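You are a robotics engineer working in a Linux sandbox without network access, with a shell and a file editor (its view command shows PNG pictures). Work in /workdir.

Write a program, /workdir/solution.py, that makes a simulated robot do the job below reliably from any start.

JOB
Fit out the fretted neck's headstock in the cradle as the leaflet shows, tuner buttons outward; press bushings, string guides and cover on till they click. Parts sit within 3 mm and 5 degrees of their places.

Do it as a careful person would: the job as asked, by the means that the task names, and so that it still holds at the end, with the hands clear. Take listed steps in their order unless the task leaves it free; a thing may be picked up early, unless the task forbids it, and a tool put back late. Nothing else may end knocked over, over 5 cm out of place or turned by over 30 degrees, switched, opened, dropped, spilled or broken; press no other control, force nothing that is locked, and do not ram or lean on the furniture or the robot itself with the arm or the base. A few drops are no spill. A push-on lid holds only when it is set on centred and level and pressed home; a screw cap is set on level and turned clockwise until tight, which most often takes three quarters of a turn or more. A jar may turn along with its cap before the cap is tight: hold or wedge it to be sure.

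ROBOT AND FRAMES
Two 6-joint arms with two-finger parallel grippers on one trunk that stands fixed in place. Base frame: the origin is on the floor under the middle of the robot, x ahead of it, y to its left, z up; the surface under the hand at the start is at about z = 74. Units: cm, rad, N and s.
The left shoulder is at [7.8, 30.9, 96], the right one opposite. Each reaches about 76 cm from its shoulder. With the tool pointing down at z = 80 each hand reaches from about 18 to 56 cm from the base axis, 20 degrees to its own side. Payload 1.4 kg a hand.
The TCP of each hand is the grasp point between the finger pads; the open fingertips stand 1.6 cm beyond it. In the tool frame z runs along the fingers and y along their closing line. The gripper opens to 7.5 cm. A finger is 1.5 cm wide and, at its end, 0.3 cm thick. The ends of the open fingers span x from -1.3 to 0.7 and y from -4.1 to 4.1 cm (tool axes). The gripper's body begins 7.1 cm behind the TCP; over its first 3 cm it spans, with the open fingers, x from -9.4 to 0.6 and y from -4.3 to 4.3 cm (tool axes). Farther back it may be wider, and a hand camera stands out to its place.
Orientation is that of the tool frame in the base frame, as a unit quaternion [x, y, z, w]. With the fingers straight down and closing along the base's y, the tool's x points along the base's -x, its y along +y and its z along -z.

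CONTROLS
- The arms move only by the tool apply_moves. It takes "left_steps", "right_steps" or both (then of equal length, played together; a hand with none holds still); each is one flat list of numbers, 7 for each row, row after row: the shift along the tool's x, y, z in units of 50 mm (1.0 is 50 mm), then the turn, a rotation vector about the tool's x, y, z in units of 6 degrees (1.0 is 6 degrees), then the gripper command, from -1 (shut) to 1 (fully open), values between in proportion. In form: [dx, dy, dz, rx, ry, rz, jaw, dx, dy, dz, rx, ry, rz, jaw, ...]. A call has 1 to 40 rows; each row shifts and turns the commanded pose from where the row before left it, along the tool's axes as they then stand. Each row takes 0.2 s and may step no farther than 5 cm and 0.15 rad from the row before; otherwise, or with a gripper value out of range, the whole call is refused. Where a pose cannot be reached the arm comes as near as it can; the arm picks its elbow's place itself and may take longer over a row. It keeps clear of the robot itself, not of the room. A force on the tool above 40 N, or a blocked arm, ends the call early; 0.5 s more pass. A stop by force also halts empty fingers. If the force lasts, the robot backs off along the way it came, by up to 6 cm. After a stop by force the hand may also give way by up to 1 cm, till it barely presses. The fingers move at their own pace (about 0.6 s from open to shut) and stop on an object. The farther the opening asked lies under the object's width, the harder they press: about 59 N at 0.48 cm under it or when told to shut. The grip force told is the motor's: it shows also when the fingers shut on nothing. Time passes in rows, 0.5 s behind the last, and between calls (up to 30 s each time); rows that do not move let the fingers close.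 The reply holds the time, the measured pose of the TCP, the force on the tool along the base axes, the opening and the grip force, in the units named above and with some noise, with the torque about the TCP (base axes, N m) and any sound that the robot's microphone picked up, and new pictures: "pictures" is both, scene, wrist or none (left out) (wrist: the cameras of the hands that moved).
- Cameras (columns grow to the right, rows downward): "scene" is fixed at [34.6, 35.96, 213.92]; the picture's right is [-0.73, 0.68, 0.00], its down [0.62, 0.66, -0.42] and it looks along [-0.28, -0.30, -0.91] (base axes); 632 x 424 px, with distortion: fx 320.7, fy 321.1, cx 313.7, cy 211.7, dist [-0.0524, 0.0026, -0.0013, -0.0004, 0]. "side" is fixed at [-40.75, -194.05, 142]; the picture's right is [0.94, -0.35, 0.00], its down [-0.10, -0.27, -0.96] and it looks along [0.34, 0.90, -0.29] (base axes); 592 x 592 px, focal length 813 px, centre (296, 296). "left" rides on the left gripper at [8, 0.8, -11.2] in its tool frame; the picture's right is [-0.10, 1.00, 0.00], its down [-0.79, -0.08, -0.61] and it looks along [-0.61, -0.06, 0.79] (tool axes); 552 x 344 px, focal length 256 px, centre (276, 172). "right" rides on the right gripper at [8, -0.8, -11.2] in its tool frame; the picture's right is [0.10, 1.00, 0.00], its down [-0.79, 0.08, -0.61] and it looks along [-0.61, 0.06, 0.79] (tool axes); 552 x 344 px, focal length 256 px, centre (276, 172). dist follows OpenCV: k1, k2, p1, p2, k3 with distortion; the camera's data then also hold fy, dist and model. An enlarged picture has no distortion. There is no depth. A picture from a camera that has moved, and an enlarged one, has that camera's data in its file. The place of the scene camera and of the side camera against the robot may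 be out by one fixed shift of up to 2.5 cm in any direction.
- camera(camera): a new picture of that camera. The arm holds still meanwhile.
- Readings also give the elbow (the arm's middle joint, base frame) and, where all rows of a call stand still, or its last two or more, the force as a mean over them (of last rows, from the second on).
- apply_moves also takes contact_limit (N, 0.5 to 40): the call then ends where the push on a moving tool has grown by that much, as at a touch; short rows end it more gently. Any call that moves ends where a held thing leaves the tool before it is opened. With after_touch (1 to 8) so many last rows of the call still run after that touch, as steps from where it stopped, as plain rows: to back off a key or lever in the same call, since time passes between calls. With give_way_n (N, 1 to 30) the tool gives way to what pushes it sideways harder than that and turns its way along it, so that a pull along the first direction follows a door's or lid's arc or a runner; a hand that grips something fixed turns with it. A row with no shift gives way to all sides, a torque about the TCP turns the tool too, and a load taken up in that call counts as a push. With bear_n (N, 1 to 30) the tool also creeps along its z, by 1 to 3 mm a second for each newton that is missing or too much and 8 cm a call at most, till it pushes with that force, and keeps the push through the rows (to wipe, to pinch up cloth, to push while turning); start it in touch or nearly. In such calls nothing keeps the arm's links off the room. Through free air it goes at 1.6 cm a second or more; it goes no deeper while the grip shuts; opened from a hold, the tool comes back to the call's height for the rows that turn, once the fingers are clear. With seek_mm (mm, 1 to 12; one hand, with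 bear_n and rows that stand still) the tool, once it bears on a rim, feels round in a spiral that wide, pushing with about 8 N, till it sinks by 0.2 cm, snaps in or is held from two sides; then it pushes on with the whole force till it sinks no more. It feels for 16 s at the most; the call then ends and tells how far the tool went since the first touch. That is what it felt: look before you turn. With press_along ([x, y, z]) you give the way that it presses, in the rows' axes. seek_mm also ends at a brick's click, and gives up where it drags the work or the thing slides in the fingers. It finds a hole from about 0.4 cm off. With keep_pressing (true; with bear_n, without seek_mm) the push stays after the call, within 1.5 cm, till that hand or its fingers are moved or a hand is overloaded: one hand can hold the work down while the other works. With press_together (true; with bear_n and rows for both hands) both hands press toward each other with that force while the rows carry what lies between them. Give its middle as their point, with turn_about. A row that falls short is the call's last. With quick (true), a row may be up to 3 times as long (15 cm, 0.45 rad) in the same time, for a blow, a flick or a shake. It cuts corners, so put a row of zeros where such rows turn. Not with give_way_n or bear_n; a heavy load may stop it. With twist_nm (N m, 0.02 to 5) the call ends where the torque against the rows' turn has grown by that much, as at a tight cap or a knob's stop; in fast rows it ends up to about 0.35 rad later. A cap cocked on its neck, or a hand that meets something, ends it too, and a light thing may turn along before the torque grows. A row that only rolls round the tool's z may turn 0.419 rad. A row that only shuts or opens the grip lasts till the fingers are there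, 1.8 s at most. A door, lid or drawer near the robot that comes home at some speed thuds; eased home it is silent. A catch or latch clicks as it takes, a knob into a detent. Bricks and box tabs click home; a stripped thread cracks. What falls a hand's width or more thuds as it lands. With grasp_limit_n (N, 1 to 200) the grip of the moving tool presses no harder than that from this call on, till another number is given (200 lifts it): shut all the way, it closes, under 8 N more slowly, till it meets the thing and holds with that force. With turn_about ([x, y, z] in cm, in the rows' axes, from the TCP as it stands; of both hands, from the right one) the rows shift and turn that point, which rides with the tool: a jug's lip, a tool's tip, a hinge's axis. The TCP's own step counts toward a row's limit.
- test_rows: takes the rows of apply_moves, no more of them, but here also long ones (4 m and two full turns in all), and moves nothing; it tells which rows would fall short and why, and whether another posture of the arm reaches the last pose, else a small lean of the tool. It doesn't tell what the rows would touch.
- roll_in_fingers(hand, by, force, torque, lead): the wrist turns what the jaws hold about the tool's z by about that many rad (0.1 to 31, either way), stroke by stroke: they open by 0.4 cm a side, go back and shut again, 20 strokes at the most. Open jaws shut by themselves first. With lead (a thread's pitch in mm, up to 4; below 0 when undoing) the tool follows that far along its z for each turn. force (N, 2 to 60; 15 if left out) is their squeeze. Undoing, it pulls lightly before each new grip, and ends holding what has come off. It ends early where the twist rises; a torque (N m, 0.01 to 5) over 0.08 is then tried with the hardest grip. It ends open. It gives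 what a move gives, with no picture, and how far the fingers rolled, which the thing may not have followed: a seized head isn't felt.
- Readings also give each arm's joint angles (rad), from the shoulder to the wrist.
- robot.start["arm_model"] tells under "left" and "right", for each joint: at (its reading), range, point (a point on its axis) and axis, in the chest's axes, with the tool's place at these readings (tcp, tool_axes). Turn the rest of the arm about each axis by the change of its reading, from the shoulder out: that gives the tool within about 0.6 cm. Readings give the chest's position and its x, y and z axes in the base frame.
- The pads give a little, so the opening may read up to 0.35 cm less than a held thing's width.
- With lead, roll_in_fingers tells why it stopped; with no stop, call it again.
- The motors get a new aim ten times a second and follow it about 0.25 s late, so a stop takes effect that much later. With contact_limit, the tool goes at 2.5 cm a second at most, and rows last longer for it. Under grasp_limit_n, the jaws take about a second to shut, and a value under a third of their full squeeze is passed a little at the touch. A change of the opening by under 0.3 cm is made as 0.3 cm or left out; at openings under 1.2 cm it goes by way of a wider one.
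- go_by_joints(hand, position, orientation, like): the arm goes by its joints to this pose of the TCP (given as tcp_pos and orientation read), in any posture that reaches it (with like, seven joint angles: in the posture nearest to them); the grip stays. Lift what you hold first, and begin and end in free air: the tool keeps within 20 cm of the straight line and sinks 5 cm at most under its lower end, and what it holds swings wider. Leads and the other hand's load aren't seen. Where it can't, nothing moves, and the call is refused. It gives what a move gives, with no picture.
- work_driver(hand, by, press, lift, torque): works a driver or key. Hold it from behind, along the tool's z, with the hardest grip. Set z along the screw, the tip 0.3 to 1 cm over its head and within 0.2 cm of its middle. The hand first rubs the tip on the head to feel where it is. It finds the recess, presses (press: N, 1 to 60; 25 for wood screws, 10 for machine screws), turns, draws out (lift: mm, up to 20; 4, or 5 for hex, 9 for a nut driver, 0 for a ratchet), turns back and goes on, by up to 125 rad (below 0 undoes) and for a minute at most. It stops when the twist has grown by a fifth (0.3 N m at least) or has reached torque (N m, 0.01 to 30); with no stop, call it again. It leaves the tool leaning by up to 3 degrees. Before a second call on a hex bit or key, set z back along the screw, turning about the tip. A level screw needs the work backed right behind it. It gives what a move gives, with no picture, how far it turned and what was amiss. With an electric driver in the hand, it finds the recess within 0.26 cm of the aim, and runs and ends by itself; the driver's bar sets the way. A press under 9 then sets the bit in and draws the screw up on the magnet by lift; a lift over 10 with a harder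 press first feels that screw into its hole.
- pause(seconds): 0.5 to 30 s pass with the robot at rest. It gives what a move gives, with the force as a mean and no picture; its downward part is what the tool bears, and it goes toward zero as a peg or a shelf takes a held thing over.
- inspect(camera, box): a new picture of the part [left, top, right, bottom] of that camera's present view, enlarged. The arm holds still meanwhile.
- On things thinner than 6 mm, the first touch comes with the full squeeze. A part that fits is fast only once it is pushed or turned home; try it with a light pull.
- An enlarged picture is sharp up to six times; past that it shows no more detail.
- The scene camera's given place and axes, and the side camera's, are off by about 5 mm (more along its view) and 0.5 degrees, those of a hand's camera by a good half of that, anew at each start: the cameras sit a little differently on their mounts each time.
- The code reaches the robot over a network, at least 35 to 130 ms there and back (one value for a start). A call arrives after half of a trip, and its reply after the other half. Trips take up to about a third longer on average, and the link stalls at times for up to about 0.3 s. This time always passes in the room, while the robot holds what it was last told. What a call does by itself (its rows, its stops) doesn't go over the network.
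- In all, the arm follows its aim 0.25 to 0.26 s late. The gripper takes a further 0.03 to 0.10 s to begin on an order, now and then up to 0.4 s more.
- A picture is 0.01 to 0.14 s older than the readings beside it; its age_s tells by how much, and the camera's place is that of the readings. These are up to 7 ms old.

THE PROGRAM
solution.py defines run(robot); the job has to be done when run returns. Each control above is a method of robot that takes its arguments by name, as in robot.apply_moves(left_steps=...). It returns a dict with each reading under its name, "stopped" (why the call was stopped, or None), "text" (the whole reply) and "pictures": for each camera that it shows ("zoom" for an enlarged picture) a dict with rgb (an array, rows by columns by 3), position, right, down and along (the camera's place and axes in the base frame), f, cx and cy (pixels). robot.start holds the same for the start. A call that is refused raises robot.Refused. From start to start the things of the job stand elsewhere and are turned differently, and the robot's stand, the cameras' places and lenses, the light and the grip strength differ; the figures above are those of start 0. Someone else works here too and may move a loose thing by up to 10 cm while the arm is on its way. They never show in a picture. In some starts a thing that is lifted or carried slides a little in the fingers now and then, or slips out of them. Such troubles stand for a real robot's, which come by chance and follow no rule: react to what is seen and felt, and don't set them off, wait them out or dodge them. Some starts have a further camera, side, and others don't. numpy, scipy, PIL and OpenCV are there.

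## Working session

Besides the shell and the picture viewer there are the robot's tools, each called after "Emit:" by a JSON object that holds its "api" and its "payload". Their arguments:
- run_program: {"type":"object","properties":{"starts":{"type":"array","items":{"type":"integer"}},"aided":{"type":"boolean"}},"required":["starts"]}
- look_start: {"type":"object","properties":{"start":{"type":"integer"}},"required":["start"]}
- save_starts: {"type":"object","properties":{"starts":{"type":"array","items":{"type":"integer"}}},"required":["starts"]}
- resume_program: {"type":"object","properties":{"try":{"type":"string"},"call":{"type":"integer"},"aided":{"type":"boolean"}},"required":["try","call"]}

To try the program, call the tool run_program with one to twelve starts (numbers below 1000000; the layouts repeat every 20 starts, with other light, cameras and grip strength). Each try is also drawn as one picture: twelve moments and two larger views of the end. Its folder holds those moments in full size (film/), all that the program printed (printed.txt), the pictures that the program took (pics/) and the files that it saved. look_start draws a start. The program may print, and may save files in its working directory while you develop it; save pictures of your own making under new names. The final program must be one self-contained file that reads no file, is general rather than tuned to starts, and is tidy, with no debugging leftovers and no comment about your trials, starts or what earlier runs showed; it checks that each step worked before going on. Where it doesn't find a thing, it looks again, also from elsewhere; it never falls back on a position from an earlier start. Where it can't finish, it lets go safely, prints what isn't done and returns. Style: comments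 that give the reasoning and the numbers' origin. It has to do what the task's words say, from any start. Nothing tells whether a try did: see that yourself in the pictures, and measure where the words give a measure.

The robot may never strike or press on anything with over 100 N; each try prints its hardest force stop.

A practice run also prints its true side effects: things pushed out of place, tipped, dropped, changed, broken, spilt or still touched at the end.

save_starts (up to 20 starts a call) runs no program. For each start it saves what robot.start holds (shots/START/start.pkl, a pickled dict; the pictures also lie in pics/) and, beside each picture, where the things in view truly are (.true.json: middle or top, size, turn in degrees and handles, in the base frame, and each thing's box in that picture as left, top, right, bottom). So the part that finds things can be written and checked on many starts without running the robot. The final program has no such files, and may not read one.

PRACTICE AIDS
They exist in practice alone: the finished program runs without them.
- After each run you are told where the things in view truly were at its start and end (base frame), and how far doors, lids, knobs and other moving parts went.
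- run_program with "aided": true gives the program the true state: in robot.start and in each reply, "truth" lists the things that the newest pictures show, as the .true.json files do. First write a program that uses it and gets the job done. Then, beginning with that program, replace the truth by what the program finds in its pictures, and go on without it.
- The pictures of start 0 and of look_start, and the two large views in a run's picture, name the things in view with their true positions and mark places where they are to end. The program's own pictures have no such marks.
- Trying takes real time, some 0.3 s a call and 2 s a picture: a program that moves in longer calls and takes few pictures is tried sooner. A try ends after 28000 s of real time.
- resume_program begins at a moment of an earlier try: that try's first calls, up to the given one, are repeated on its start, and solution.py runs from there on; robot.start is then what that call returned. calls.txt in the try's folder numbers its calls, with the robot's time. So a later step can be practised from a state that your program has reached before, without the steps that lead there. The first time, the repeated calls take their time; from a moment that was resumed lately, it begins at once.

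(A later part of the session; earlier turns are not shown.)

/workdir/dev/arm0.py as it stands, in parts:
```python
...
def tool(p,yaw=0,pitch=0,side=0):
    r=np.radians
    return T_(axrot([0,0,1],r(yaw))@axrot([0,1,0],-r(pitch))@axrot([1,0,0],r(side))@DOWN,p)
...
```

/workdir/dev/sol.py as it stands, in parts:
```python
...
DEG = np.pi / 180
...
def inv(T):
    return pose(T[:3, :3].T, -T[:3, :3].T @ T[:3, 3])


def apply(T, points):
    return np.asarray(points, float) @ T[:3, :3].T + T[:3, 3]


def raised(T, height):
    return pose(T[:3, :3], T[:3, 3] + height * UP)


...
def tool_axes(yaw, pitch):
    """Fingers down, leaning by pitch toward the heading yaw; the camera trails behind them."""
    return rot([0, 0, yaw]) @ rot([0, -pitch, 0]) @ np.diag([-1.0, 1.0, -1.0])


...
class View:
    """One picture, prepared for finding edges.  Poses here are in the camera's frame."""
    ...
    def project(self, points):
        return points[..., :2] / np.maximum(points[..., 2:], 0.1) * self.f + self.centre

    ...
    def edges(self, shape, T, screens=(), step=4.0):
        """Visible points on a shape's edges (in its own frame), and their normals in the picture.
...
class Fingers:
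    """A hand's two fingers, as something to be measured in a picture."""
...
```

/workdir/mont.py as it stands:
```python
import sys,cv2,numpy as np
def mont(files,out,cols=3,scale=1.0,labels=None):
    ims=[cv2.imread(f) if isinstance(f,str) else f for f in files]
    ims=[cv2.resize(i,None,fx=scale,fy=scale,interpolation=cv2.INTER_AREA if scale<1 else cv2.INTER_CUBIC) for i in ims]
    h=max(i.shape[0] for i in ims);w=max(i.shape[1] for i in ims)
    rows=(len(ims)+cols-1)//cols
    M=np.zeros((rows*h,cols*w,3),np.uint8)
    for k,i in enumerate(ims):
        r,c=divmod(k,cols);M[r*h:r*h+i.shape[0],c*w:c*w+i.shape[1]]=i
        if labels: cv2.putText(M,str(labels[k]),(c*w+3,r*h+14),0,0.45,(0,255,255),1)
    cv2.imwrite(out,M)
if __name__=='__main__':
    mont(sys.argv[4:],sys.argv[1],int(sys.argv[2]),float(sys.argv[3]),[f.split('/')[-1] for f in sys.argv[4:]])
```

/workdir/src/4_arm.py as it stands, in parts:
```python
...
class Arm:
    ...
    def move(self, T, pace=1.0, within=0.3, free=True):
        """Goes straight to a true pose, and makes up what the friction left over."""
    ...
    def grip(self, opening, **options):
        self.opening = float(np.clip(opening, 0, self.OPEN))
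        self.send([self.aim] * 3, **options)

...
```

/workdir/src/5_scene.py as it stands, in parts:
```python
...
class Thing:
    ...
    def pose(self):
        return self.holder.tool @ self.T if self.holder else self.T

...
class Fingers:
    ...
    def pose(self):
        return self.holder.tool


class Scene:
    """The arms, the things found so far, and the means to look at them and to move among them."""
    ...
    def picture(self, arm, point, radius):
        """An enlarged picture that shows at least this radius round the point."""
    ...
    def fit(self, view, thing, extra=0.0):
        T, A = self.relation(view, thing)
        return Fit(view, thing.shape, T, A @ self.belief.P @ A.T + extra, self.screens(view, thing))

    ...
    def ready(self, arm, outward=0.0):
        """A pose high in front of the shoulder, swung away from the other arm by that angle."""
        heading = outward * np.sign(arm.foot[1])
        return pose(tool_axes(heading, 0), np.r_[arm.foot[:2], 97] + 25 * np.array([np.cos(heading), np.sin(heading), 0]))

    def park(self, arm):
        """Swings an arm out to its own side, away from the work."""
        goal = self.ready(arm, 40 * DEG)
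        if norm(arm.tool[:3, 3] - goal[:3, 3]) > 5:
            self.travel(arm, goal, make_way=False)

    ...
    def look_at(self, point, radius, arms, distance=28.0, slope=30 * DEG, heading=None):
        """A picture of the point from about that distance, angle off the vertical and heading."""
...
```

View /workdir/v/a.png

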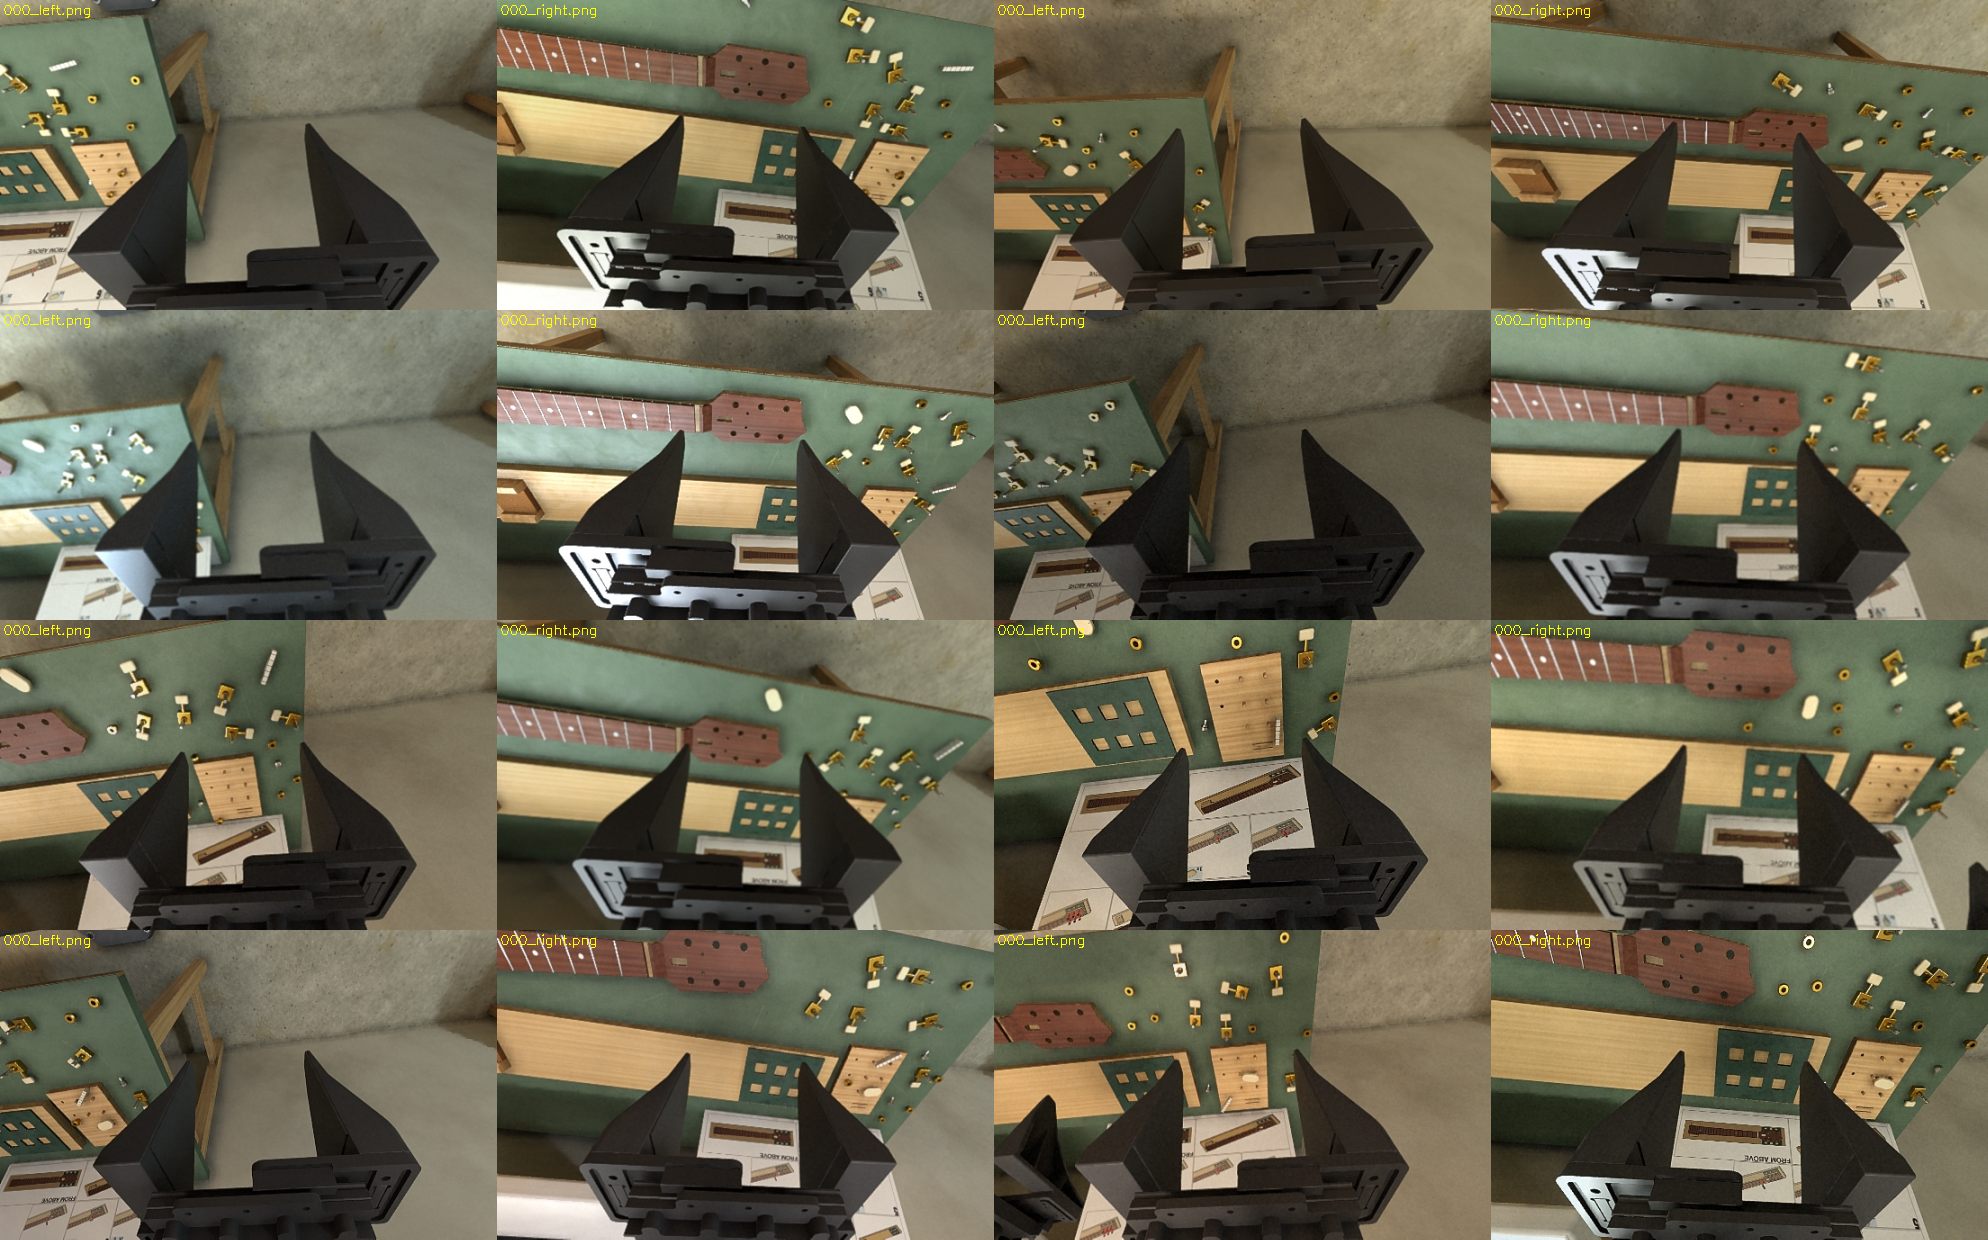

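```bash
cd /workdir && cat build.sh && cat > dev/hooks.py <<'E'


# ======================================================================= development hooks
import os, pickle, time, io, sys
SHARED = {k: v for k, v in list(globals().items()) if isinstance(v, (Shape, Kind))}
SHARED.update({k + '.shape': v.shape for k, v in list(SHARED.items()) if isinstance(v, Kind)})
DEV = dict(calls=0, pics=0, truth={}, t0=time.process_time(), view=None, img=None, robot=None)


class _P(pickle.Pickler):
    def persistent_id(self, o):
        if isinstance(o, (Shape, Kind)):
            for k, v in SHARED.items():
                if v is o:
                    return k
        if type(o).__name__ in ('Recorder', 'FakeRobot'):
            return 'robot'
        if isinstance(o, type) and o.__module__ == __name__:
            return 'class:' + o.__name__
        if isinstance(o, View):
            return 'none'


class _U(pickle.Unpickler):
    def persistent_load(self, k):
        if k == 'none':
            return None
        if k.startswith('class:'):
            return globals()[k[6:]]
        return DEV['robot'] if k == 'robot' else SHARED[k]


def dump(o, name):
    with open(name, 'wb') as f:
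        _P(f).dump(o)


def load(name):
    with open(name, 'rb') as f:
        return _U(f).load()


def log(*a):
    print('[c%d p%d cpu%.0f]' % (DEV['calls'], DEV['pics'], time.process_time() - DEV['t0']), *a, flush=True)


class Recorder:
    def __init__(self, robot):
        self._r, self.start, self.Refused = robot, robot.start, robot.Refused
        DEV['robot'] = self
        os.makedirs('snap', exist_ok=True)
        os.makedirs('ov', exist_ok=True)
        self._f = open('replies.pkl', 'wb')
        np.set_printoptions(precision=3, suppress=True, linewidth=170)

    def __getattr__(self, name):
        def call(**kw):
            r = getattr(self._r, name)(**kw)
            DEV['calls'] += 1
            DEV['reply'] = r
            pickle.dump((DEV['calls'], name, kw, {k: v for k, v in r.items() if k != 'pictures'}), self._f)
            self._f.flush()
            if r.get('stopped'):
                log('STOPPED', r['stopped'])
            return r
        return call


def draw(img, view, shape, T, screens=(), colour=(255, 0, 255), step=3.0):
    P, N = view.edges(shape, T, screens, step)
    k = img.shape[1] / view.size[0]
    for u in (view.project(apply(T, P)) + 0.5) * k - 0.5:
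        cv2.circle(img, tuple(int(round(c * 16)) for c in u), 8, colour, -1, cv2.LINE_AA, 4)


def canvas(view, k=2):
    return cv2.resize(np.clip(view.rgb, 0, 255).astype(np.uint8), None, fx=k, fy=k, interpolation=cv2.INTER_CUBIC)


def flush_overlay():
    if DEV['img'] is not None and os.path.isdir('ov'):
        cv2.imwrite('ov/%03d.jpg' % DEV['pics'], DEV['img'][..., ::-1], [1, 88])
    DEV['img'] = None


_picture, _accept = Scene.picture, Scene.accept


def picture_hook(self, arm, *a, **k):
    flush_overlay()
    view = _picture(self, arm, *a, **k)
    DEV['pics'] += 1
    r = DEV.get('reply', {})
    if 'pictures' in r and os.path.isdir('snap'):
        pic = list(r['pictures'].values())[0]
        dump(dict(scene=self, arm=arm, picture=pic, truth=r.get('truth'), call=DEV['calls']), 'snap/%03d.pkl' % DEV['pics'])
    DEV['view'], DEV['img'], DEV['line'] = view, canvas(view), 0
    return view


def note(view, text):
    if view is DEV['view'] and DEV['img'] is not None:
        DEV['line'] += 1
        cv2.putText(DEV['img'], text, (4, 18 * DEV['line']), 0, 0.55, (255, 255, 0), 1, cv2.LINE_AA)


def accept_hook(self, view, thing, fit):
    if view is DEV['view'] and DEV['img'] is not None:
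        draw(DEV['img'], view, fit.shape, fit.T, fit.screens, step=5)
        name = thing.kind.name if hasattr(thing, 'kind') else 'fingers'
        note(view, '%s s%.2f n%d z%.1f' % (name, fit.support, fit.count, fit.surprise))
    return _accept(self, view, thing, fit)


Scene.picture, Scene.accept = picture_hook, accept_hook
E
cat > dev/t_fing.py <<'E'


def run(robot):
    robot = Recorder(robot)
    S = Scene(robot)
    L, R = S.arms
    for arm in S.arms:
        arm.move(raised(S.ready(arm, 40 * DEG), 3))
        log(arm.side, arm.tool[:3, 3], arm.aim - arm.q)
    for w in (7.5, 4.5, 1.5, 0.6, 0):
        for arm in S.arms:
            arm.grip(w)
            S.picture(arm, apply(arm.tool, [0, 0, 0]), 5.5 if w > 4 else 3)
            log(arm.side, w, arm.width)
    # look at each other's fingers
    for arm, yaws in ((R, (0, 70)), (L, (0, -70))):
        other = S.other(arm)
        s = np.sign(arm.foot[1])
        S.park(other)
        arm.grip(2.0)
        for yaw in yaws:
            arm.move(pose(tool_axes((yaw - 30 * s) * DEG, 0), [30, 2 * s, 90]))
            point = apply(arm.tool, [-1, 0, -1])
            for slope, heading in ((85, s * 90), (85, s * 60)):
                try:
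                    S.look_at(point, 4.5, [other], 22, slope * DEG, heading * DEG)
                    log('looked', other.camera[:3, 3], point)
                except Setback as e:
                    log(e)
        S.park(other)
        S.park(arm)
    flush_overlay()
E
./build.sh dev/hooks.py dev/t_fing.py && python3 -c "import solution"
```

```text
#!/bin/bash
# build.sh [extra files]: concatenates src/*.py (+ extras) into solution.py
cd /workdir && cat src/[0-9]*.py "$@" > solution.py && python3 -c "import solution" && cp solution.py dev/sol.py
```

Emit:
{"api": "run_program", "payload": {"starts": [0,20,40,60]}}

```text
start 0: the program ran to its end; ended at 120 s after 73 calls; force stops 0; side effects: none; picture: runs/013_start0/film.png
truly, at the start (base frame, cm): fretted neck middle [33.9, -36.1, 75.3], turned -88.0 degrees; machine head middle [33.2, 12.6, 75.9], turned 84.0 degrees; machine head middle [23.9, -0.7, 75.9], turned -11.0 degrees; machine head middle [28.1, 2.1, 75.9], turned 6.0 degrees; machine head middle [28.9, 7.5, 75.9], turned 118.0 degrees; machine head middle [38.9, 12.7, 75.9], turned 175.0 degrees; machine head middle [37.0, 7.5, 75.9], turned -92.0 degrees; slotted bone nut middle [27.6, 16.6, 74.6], turned -170.0 degrees; tuner bushing middle [53.2, 13.9, 76.0], turned 82.0 degrees; tuner bushing middle [33.0, 18.6, 74.6], turned -13.0 degrees; tuner bushing middle [30.5, 26.6, 74.6], turned 153.0 degrees; tuner bushing middle [47.9, 18.3, 76.0], turned -47.0 degrees; tuner bushing middle [35.8, -0.4, 74.6], turned -67.0 degrees; tuner bushing middle [38.4, 23.0, 74.6], turned 98.0 degrees; string guide middle [24.0, -15.7, 74.6], turned 45.0 degrees; string guide middle [50.2, 10.1, 74.5], turned -145.0 degrees
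truly, at the end (base frame, cm): fretted neck middle [33.9, -36.1, 75.3], turned -88.0 degrees; machine head middle [33.2, 12.6, 75.9], turned 84.0 degrees; machine head middle [23.9, -0.7, 75.9], turned -11.0 degrees; machine head middle [28.1, 2.1, 75.9], turned 6.0 degrees; machine head middle [28.9, 7.5, 75.9], turned 118.0 degrees; machine head middle [38.9, 12.7, 75.9], turned 175.0 degrees; machine head middle [37.0, 7.5, 75.9], turned -92.0 degrees; slotted bone nut middle [27.6, 16.6, 74.6], turned -170.0 degrees; tuner bushing middle [53.2, 13.9, 76.0], turned 82.0 degrees; tuner bushing middle [33.0, 18.6, 74.6], turned -13.0 degrees; tuner bushing middle [30.5, 26.6, 74.6], turned 153.0 degrees; tuner bushing middle [47.9, 18.3, 76.0], turned -47.0 degrees; tuner bushing middle [38.4, 23.0, 74.6], turned 98.0 degrees; truss rod cover middle [55.3, 25.2, 74.6], turned 61.0 degrees; neck cradle middle [47.8, -28.0, 76.2], turned -90.0 degrees; bushing block middle [49.2, 16.0, 75.1], turned -90.0 degrees
[c1 p0 cpu0] left [ 25.181  46.161 100.077] [-0.     0.001  0.002  0.001 -0.003 -0.002]
[c3 p0 cpu0] right [ 25.155 -46.024 100.111] [-0.004  0.004 -0.004  0.001 -0.003  0.002]
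[c5 p1 cpu0] left 7.5 7.5
[c7 p2 cpu0] right 7.5 7.5
[c9 p3 cpu0] left 4.5 4.5
[c11 p4 cpu0] right 4.5 4.5
[c13 p5 cpu0] left 1.5 1.5
[c15 p6 cpu0] right 1.5 1.5
[c17 p7 cpu0] left 0.6 0.61
[c19 p8 cpu0] right 0.6 0.61
[c21 p9 cpu0] left 0 0.0
[c23 p10 cpu0] right 0 0.0
[c29 p11 cpu1] looked [22.011 21.588 99.744] [30.759 -1.603 90.99 ]
[c33 p12 cpu1] looked [ 16.041  18.532 100.198] [30.759 -1.603 90.99 ]
[c38 p13 cpu1] looked [ 12.202  23.025 101.737] [29.985 -1.052 90.787]
[c42 p14 cpu1] looked [ 12.249  23.115 101.727] [29.985 -1.052 90.787]
[c54 p15 cpu1] looked [ 22.122 -21.848  99.971] [30.953  1.429 91.118]
[c58 p16 cpu1] looked [ 16.188 -18.418 100.537] [30.953  1.429 91.118]
[c64 p17 cpu1] looked [ 12.354 -23.155 101.65 ] [29.789  1.003 90.794]
[c68 p18 cpu1] looked [ 12.296 -23.237 101.56 ] [29.789  1.003 90.794]

start 20: the program ran to its end; ended at 129 s after 76 calls; force stops 0; side effects: none; picture: runs/013_start20/film.png
truly, at the start (base frame, cm): fretted neck middle [33.9, -36.1, 75.3], turned -88.0 degrees; machine head middle [33.2, 12.6, 75.9], turned 84.0 degrees; machine head middle [23.9, -0.7, 75.9], turned -11.0 degrees; machine head middle [28.1, 2.1, 75.9], turned 6.0 degrees; machine head middle [28.9, 7.5, 75.9], turned 118.0 degrees; machine head middle [38.9, 12.7, 75.9], turned 175.0 degrees; machine head middle [37.0, 7.5, 75.9], turned -92.0 degrees; slotted bone nut middle [27.6, 16.6, 74.6], turned -170.0 degrees; tuner bushing middle [53.2, 13.9, 76.0], turned 82.0 degrees; tuner bushing middle [33.0, 18.6, 74.6], turned -13.0 degrees; tuner bushing middle [30.5, 26.6, 74.6], turned 153.0 degrees; tuner bushing middle [47.9, 18.3, 76.0], turned -47.0 degrees; tuner bushing middle [35.8, -0.4, 74.6],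 turned -67.0 degrees; tuner bushing middle [38.4, 23.0, 74.6], turned 98.0 degrees; string guide middle [24.0, -15.7, 74.6], turned 45.0 degrees; string guide middle [50.2, 10.1, 74.5], turned -145.0 degrees
truly, at the end (base frame, cm): fretted neck middle [33.9, -36.1, 75.3], turned -88.0 degrees; machine head middle [33.2, 12.6, 75.9], turned 84.0 degrees; machine head middle [23.9, -0.7, 75.9], turned -11.0 degrees; machine head middle [28.1, 2.1, 75.9], turned 6.0 degrees; machine head middle [28.9, 7.5, 75.9], turned 118.0 degrees; machine head middle [38.9, 12.7, 75.9], turned 175.0 degrees; machine head middle [37.0, 7.5, 75.9], turned -92.0 degrees; slotted bone nut middle [27.6, 16.6, 74.6], turned -170.0 degrees; tuner bushing middle [53.2, 13.9, 76.0], turned 82.0 degrees; tuner bushing middle [33.0, 18.6, 74.6], turned -13.0 degrees; tuner bushing middle [30.5, 26.6, 74.6], turned 153.0 degrees; tuner bushing middle [47.9, 18.3, 76.0], turned -47.0 degrees; tuner bushing middle [35.8, -0.4, 74.6], turned -67.0 degrees; tuner bushing middle [38.4, 23.0, 74.6], turned 98.0 degrees; string guide middle [24.0, -15.7, 74.6], turned 45.0 degrees; string guide middle [50.2, 10.1, 74.5], turned -145.0 degrees
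[c2 p0 cpu0] left [ 25.049  46.1   100.036] [ 0.001 -0.001 -0.002 -0.001 -0.004  0.001]
[c4 p0 cpu0] right [ 25.017 -45.945 100.014] [-0.     0.002 -0.006 -0.001 -0.     0.   ]
[c6 p1 cpu0] left 7.5 7.49
[c8 p2 cpu0] right 7.5 7.49
[c10 p3 cpu0] left 4.5 4.51
[c12 p4 cpu0] right 4.5 4.51
[c14 p5 cpu0] left 1.5 1.5
[c16 p6 cpu0] right 1.5 1.5
[c18 p7 cpu0] left 0.6 0.61
[c20 p8 cpu0] right 0.6 0.61
[c22 p9 cpu0] left 0 0.0
[c24 p10 cpu0] right 0 0.0
[c30 p11 cpu1] looked [22.067 21.83  99.956] [30.836 -1.47  90.967]
[c34 p12 cpu1] looked [ 15.924  18.485 100.323] [30.836 -1.47  90.967]
[c39 p13 cpu1] looked [ 12.113  23.215 101.477] [29.834 -0.913 90.774]
[c43 p14 cpu1] looked [ 12.106  23.464 101.397] [29.834 -0.913 90.774]
[c55 p15 cpu1] looked [ 22.158 -21.869 100.069] [30.728  1.528 91.148]
[c59 p16 cpu1] looked [ 15.994 -18.389 100.588] [30.728  1.528 91.148]
[c67 p17 cpu1] looked [ 12.34  -23.068 101.622] [29.782  1.134 90.621]
[c71 p18 cpu1] looked [ 12.359 -23.05  101.545] [29.782  1.134 90.621]

start 40: the program ran to its end; ended at 124 s after 74 calls; force stops 0; side effects: none; picture: runs/013_start40/film.png
truly, at the start (base frame, cm): fretted neck middle [33.9, -36.1, 75.3], turned -88.0 degrees; machine head middle [33.2, 12.6, 75.9], turned 84.0 degrees; machine head middle [23.9, -0.7, 75.9], turned -11.0 degrees; machine head middle [28.1, 2.1, 75.9], turned 6.0 degrees; machine head middle [28.9, 7.5, 75.9], turned 118.0 degrees; machine head middle [38.9, 12.7, 75.9], turned 175.0 degrees; machine head middle [37.0, 7.5, 75.9], turned -92.0 degrees; slotted bone nut middle [27.6, 16.6, 74.6], turned -170.0 degrees; tuner bushing middle [53.2, 13.9, 76.0], turned 82.0 degrees; tuner bushing middle [33.0, 18.6, 74.6], turned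 -13.0 degrees; tuner bushing middle [30.5, 26.6, 74.6], turned 153.0 degrees; tuner bushing middle [47.9, 18.3, 76.0], turned -47.0 degrees; tuner bushing middle [35.8, -0.4, 74.6], turned -67.0 degrees; tuner bushing middle [38.4, 23.0, 74.6], turned 98.0 degrees; string guide middle [24.0, -15.7, 74.6], turned 45.0 degrees; string guide middle [50.2, 10.1, 74.5], turned -145.0 degrees
truly, at the end (base frame, cm): fretted neck middle [33.9, -36.1, 75.3], turned -88.0 degrees; machine head middle [33.2, 12.6, 75.9], turned 84.0 degrees; machine head middle [23.9, -0.7, 75.9], turned -11.0 degrees; machine head middle [28.1, 2.1, 75.9], turned 6.0 degrees; machine head middle [28.9, 7.5, 75.9], turned 118.0 degrees; machine head middle [38.9, 12.7, 75.9], turned 175.0 degrees; machine head middle [37.0, 7.5, 75.9], turned -92.0 degrees; slotted bone nut middle [27.6, 16.6, 74.6], turned -170.0 degrees; tuner bushing middle [53.2, 13.9, 76.0], turned 82.0 degrees; tuner bushing middle [33.0, 18.6, 74.6], turned -13.0 degrees; tuner bushing middle [30.5, 26.6, 74.6], turned 153.0 degrees; tuner bushing middle [47.9, 18.3, 76.0], turned -47.0 degrees; tuner bushing middle [35.8, -0.4, 74.6], turned -67.0 degrees; tuner bushing middle [38.4, 23.0, 74.6], turned 98.0 degrees; string guide middle [24.0, -15.7, 74.6], turned 45.0 degrees; string guide middle [50.2, 10.1, 74.5], turned -145.0 degrees
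[c2 p0 cpu0] left [ 25.211  46.075 100.102] [-0.001  0.001 -0.001  0.001 -0.001 -0.   ]
[c4 p0 cpu0] right [ 25.114 -46.07   99.992] [ 0.    -0.003 -0.001 -0.003 -0.002 -0.001]
[c6 p1 cpu0] left 7.5 7.52
[c8 p2 cpu0] right 7.5 7.52
[c10 p3 cpu0] left 4.5 4.48
[c12 p4 cpu0] right 4.5 4.48
[c14 p5 cpu0] left 1.5 1.52
[c16 p6 cpu0] right 1.5 1.52
[c18 p7 cpu0] left 0.6 0.6
[c20 p8 cpu0] right 0.6 0.6
[c22 p9 cpu0] left 0 0.0
[c24 p10 cpu0] right 0 0.0
[c30 p11 cpu1] looked [ 21.983  21.626 100.1  ] [30.737 -1.479 90.998]
[c34 p12 cpu1] looked [ 16.001  18.402 100.189] [30.737 -1.479 90.998]
[c39 p13 cpu1] looked [ 12.189  23.048 101.765] [29.905 -1.057 90.831]
[c43 p14 cpu1] looked [ 12.233  23.013 101.666] [29.905 -1.057 90.831]
[c55 p15 cpu1] looked [ 22.057 -21.959 100.254] [30.951  1.434 91.132]
[c59 p16 cpu1] looked [ 16.076 -18.421 100.444] [30.951  1.434 91.132]
[c65 p17 cpu1] looked [ 12.299 -23.15  102.205] [29.962  1.021 91.034]
[c69 p18 cpu1] looked [ 12.281 -23.197 102.076] [29.962  1.021 91.034]

start 60: the program ran to its end; ended at 129 s after 78 calls; force stops 0; side effects: none; picture: runs/013_start60/film.png
truly, at the start (base frame, cm): fretted neck middle [33.9, -36.1, 75.3], turned -88.0 degrees; machine head middle [33.2, 12.6, 75.9], turned 84.0 degrees; machine head middle [23.9, -0.7, 75.9], turned -11.0 degrees; machine head middle [28.1, 2.1, 75.9], turned 6.0 degrees; machine head middle [28.9, 7.5, 75.9], turned 118.0 degrees; machine head middle [38.9, 12.7, 75.9], turned 175.0 degrees; machine head middle [37.0, 7.5, 75.9], turned -92.0 degrees; slotted bone nut middle [27.6, 16.6, 74.6], turned -170.0 degrees; tuner bushing middle [53.2, 13.9, 76.0], turned 82.0 degrees; tuner bushing middle [33.0, 18.6, 74.6], turned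 -13.0 degrees; tuner bushing middle [30.5, 26.6, 74.6], turned 153.0 degrees; tuner bushing middle [47.9, 18.3, 76.0], turned -47.0 degrees; tuner bushing middle [35.8, -0.4, 74.6], turned -67.0 degrees; tuner bushing middle [38.4, 23.0, 74.6], turned 98.0 degrees; string guide middle [24.0, -15.7, 74.6], turned 45.0 degrees; string guide middle [50.2, 10.1, 74.5], turned -145.0 degrees
truly, at the end (base frame, cm): fretted neck middle [33.9, -36.1, 75.3], turned -88.0 degrees; machine head middle [33.2, 12.6, 75.9], turned 84.0 degrees; machine head middle [23.9, -0.7, 75.9], turned -11.0 degrees; machine head middle [28.1, 2.1, 75.9], turned 6.0 degrees; machine head middle [28.9, 7.5, 75.9], turned 118.0 degrees; machine head middle [38.9, 12.7, 75.9], turned 175.0 degrees; machine head middle [37.0, 7.5, 75.9], turned -92.0 degrees; slotted bone nut middle [27.6, 16.6, 74.6], turned -170.0 degrees; tuner bushing middle [53.2, 13.9, 76.0], turned 82.0 degrees; tuner bushing middle [33.0, 18.6, 74.6], turned -13.0 degrees; tuner bushing middle [30.5, 26.6, 74.6], turned 153.0 degrees; tuner bushing middle [47.9, 18.3, 76.0], turned -47.0 degrees; tuner bushing middle [38.4, 23.0, 74.6], turned 98.0 degrees; string guide middle [50.2, 10.1, 74.5], turned -145.0 degrees; truss rod cover middle [55.3, 25.2, 74.6], turned 61.0 degrees; neck cradle middle [47.8, -28.0, 76.2], turned -90.0 degrees
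[c3 p0 cpu0] left [ 25.24   46.062 100.082] [-0.001  0.007 -0.002  0.003 -0.     0.   ]
[c5 p0 cpu0] right [ 25.064 -46.006  99.998] [ 0.    -0.002 -0.003 -0.001  0.001  0.   ]
[c7 p1 cpu0] left 7.5 7.51
[c9 p2 cpu0] right 7.5 7.51
[c11 p3 cpu0] left 4.5 4.5
[c13 p4 cpu0] right 4.5 4.5
[c15 p5 cpu0] left 1.5 1.49
[c17 p6 cpu0] right 1.5 1.49
[c19 p7 cpu0] left 0.6 0.59
[c21 p8 cpu0] right 0.6 0.59
[c23 p9 cpu0] left 0 0.0
[c25 p10 cpu0] right 0 0.0
[c32 p11 cpu1] looked [22.196 21.528 99.952] [30.868 -1.572 91.031]
[c36 p12 cpu1] looked [ 16.147  18.285 100.176] [30.868 -1.572 91.031]
[c41 p13 cpu1] looked [ 12.301  22.858 102.13 ] [29.896 -1.048 90.818]
[c45 p14 cpu1] looked [ 12.327  23.069 101.746] [29.896 -1.048 90.818]
[c57 p15 cpu1] looked [ 22.004 -21.756 100.246] [30.845  1.494 91.115]
[c61 p16 cpu1] looked [ 16.003 -18.493 100.515] [30.845  1.494 91.115]
[c69 p17 cpu1] looked [ 12.16  -23.143 101.697] [29.808  1.156 90.648]
[c73 p18 cpu1] looked [ 12.17  -23.077 101.509] [29.808  1.156 90.648]
```

```bash
cd /workdir && sed -i "s|    print('\[c%d p%d cpu%.0f\]' % (DEV\['calls'\], DEV\['pics'\], time.process_time() - DEV\['t0'\]), \*a, flush=True)|    print('[c%d p%d cpu%.0f]' % (DEV['calls'], DEV['pics'], time.process_time() - DEV['t0']), *a, flush=True, file=DEV.get('file') or sys.stdout)|; s|        self._f = open('replies.pkl', 'wb')|        self._f = open('replies.pkl', 'wb')\n        DEV['file'] = open('log.txt', 'w')|" dev/hooks.py && ./build.sh dev/hooks.py && cat > dev/f1.py <<'E'
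import sys; sys.path.insert(0,'/workdir'); sys.path.insert(0,'/workdir/dev')
from sol import *
from mont import mont
ims=[]
for i in (1,2,5,6,9,10,11,13,17):
    d=load('/workdir/runs/013_start0/snap/%03d.pkl'%i); v=View(d['picture']); S=d['scene']; arm=d['arm']; v.arm=arm
    img=canvas(v,1.2)
    for a in S.arms:
        F=Fingers(a); draw(img,v,F.shape,inv(arm.camera)@F.pose,step=8)
    ims.append(img)
cv2.imwrite('/workdir/v/a.png',np.vstack([np.hstack(ims[i:i+3]) for i in (0,3,6)])[...,::-1])
E
python3 dev/f1.py; du -sh runs/013_start0; df -h /workdir | tail -1
```

```text
24M	runs/013_start0
/dev/vda        252G  1.8G   80G   3% /
```

View /workdir/v/a.png

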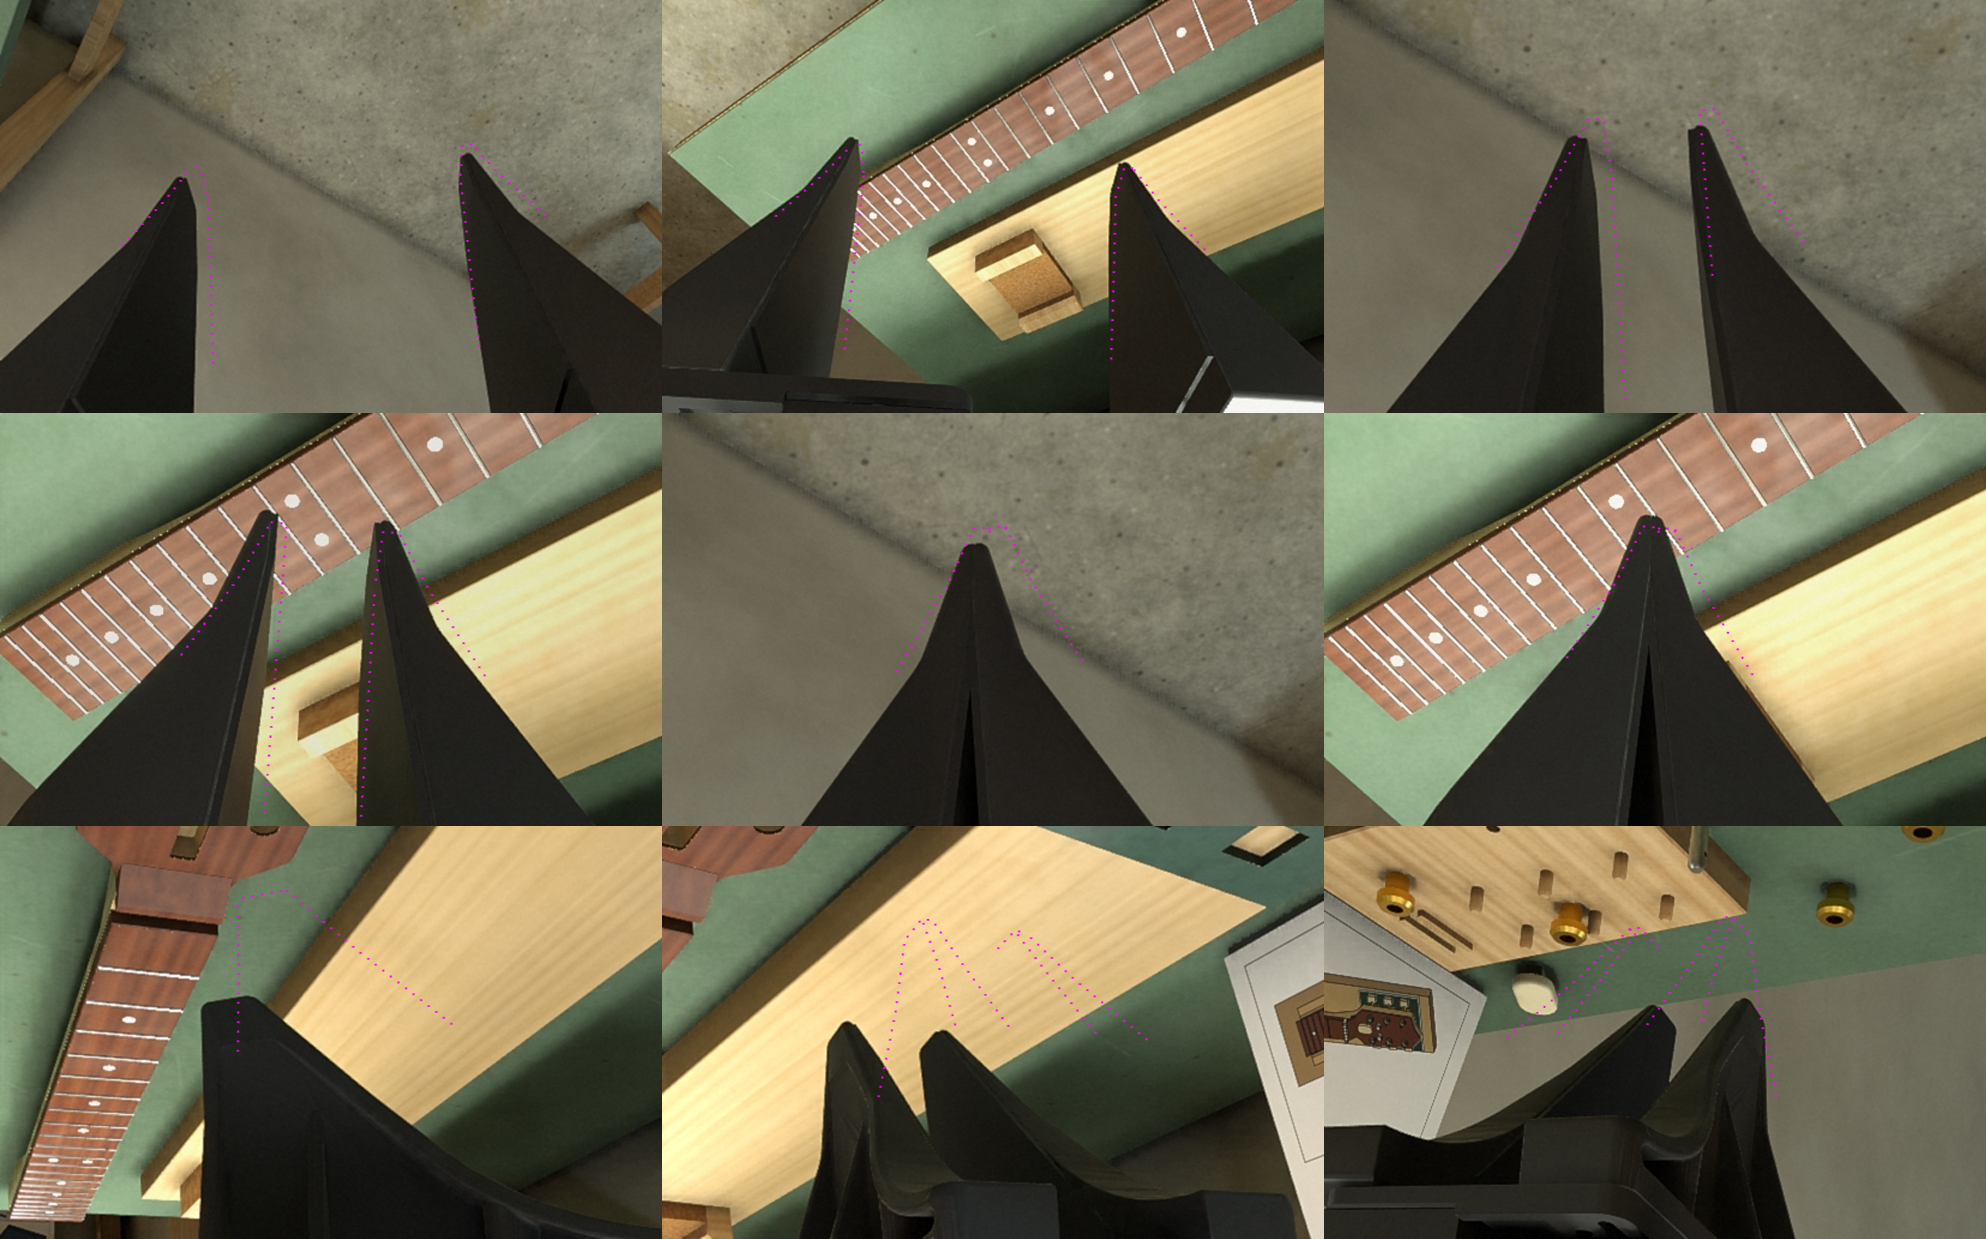

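```bash
cd /workdir && cat > dev/f2.py <<'E'
import sys; sys.path.insert(0,'/workdir'); sys.path.insert(0,'/workdir/dev')
from sol import *
ims=[]
for s,i in ((0,11),(20,15),(40,12),(60,14),(20,6),(40,10)):
    d=load('/workdir/runs/013_start%d/snap/%03d.pkl'%(s,i)); im=d['picture']['rgb']
    im=(255*(im/255.)**0.5).astype(np.uint8)
    ims.append(cv2.resize(im[50:320,90:400],None,fx=2,fy=2,interpolation=cv2.INTER_CUBIC))
cv2.imwrite('/workdir/v/a.png',np.vstack([np.hstack(ims[i:i+3]) for i in (0,3)])[...,::-1])
E
python3 dev/f2.py
```

```text
(no output)
```

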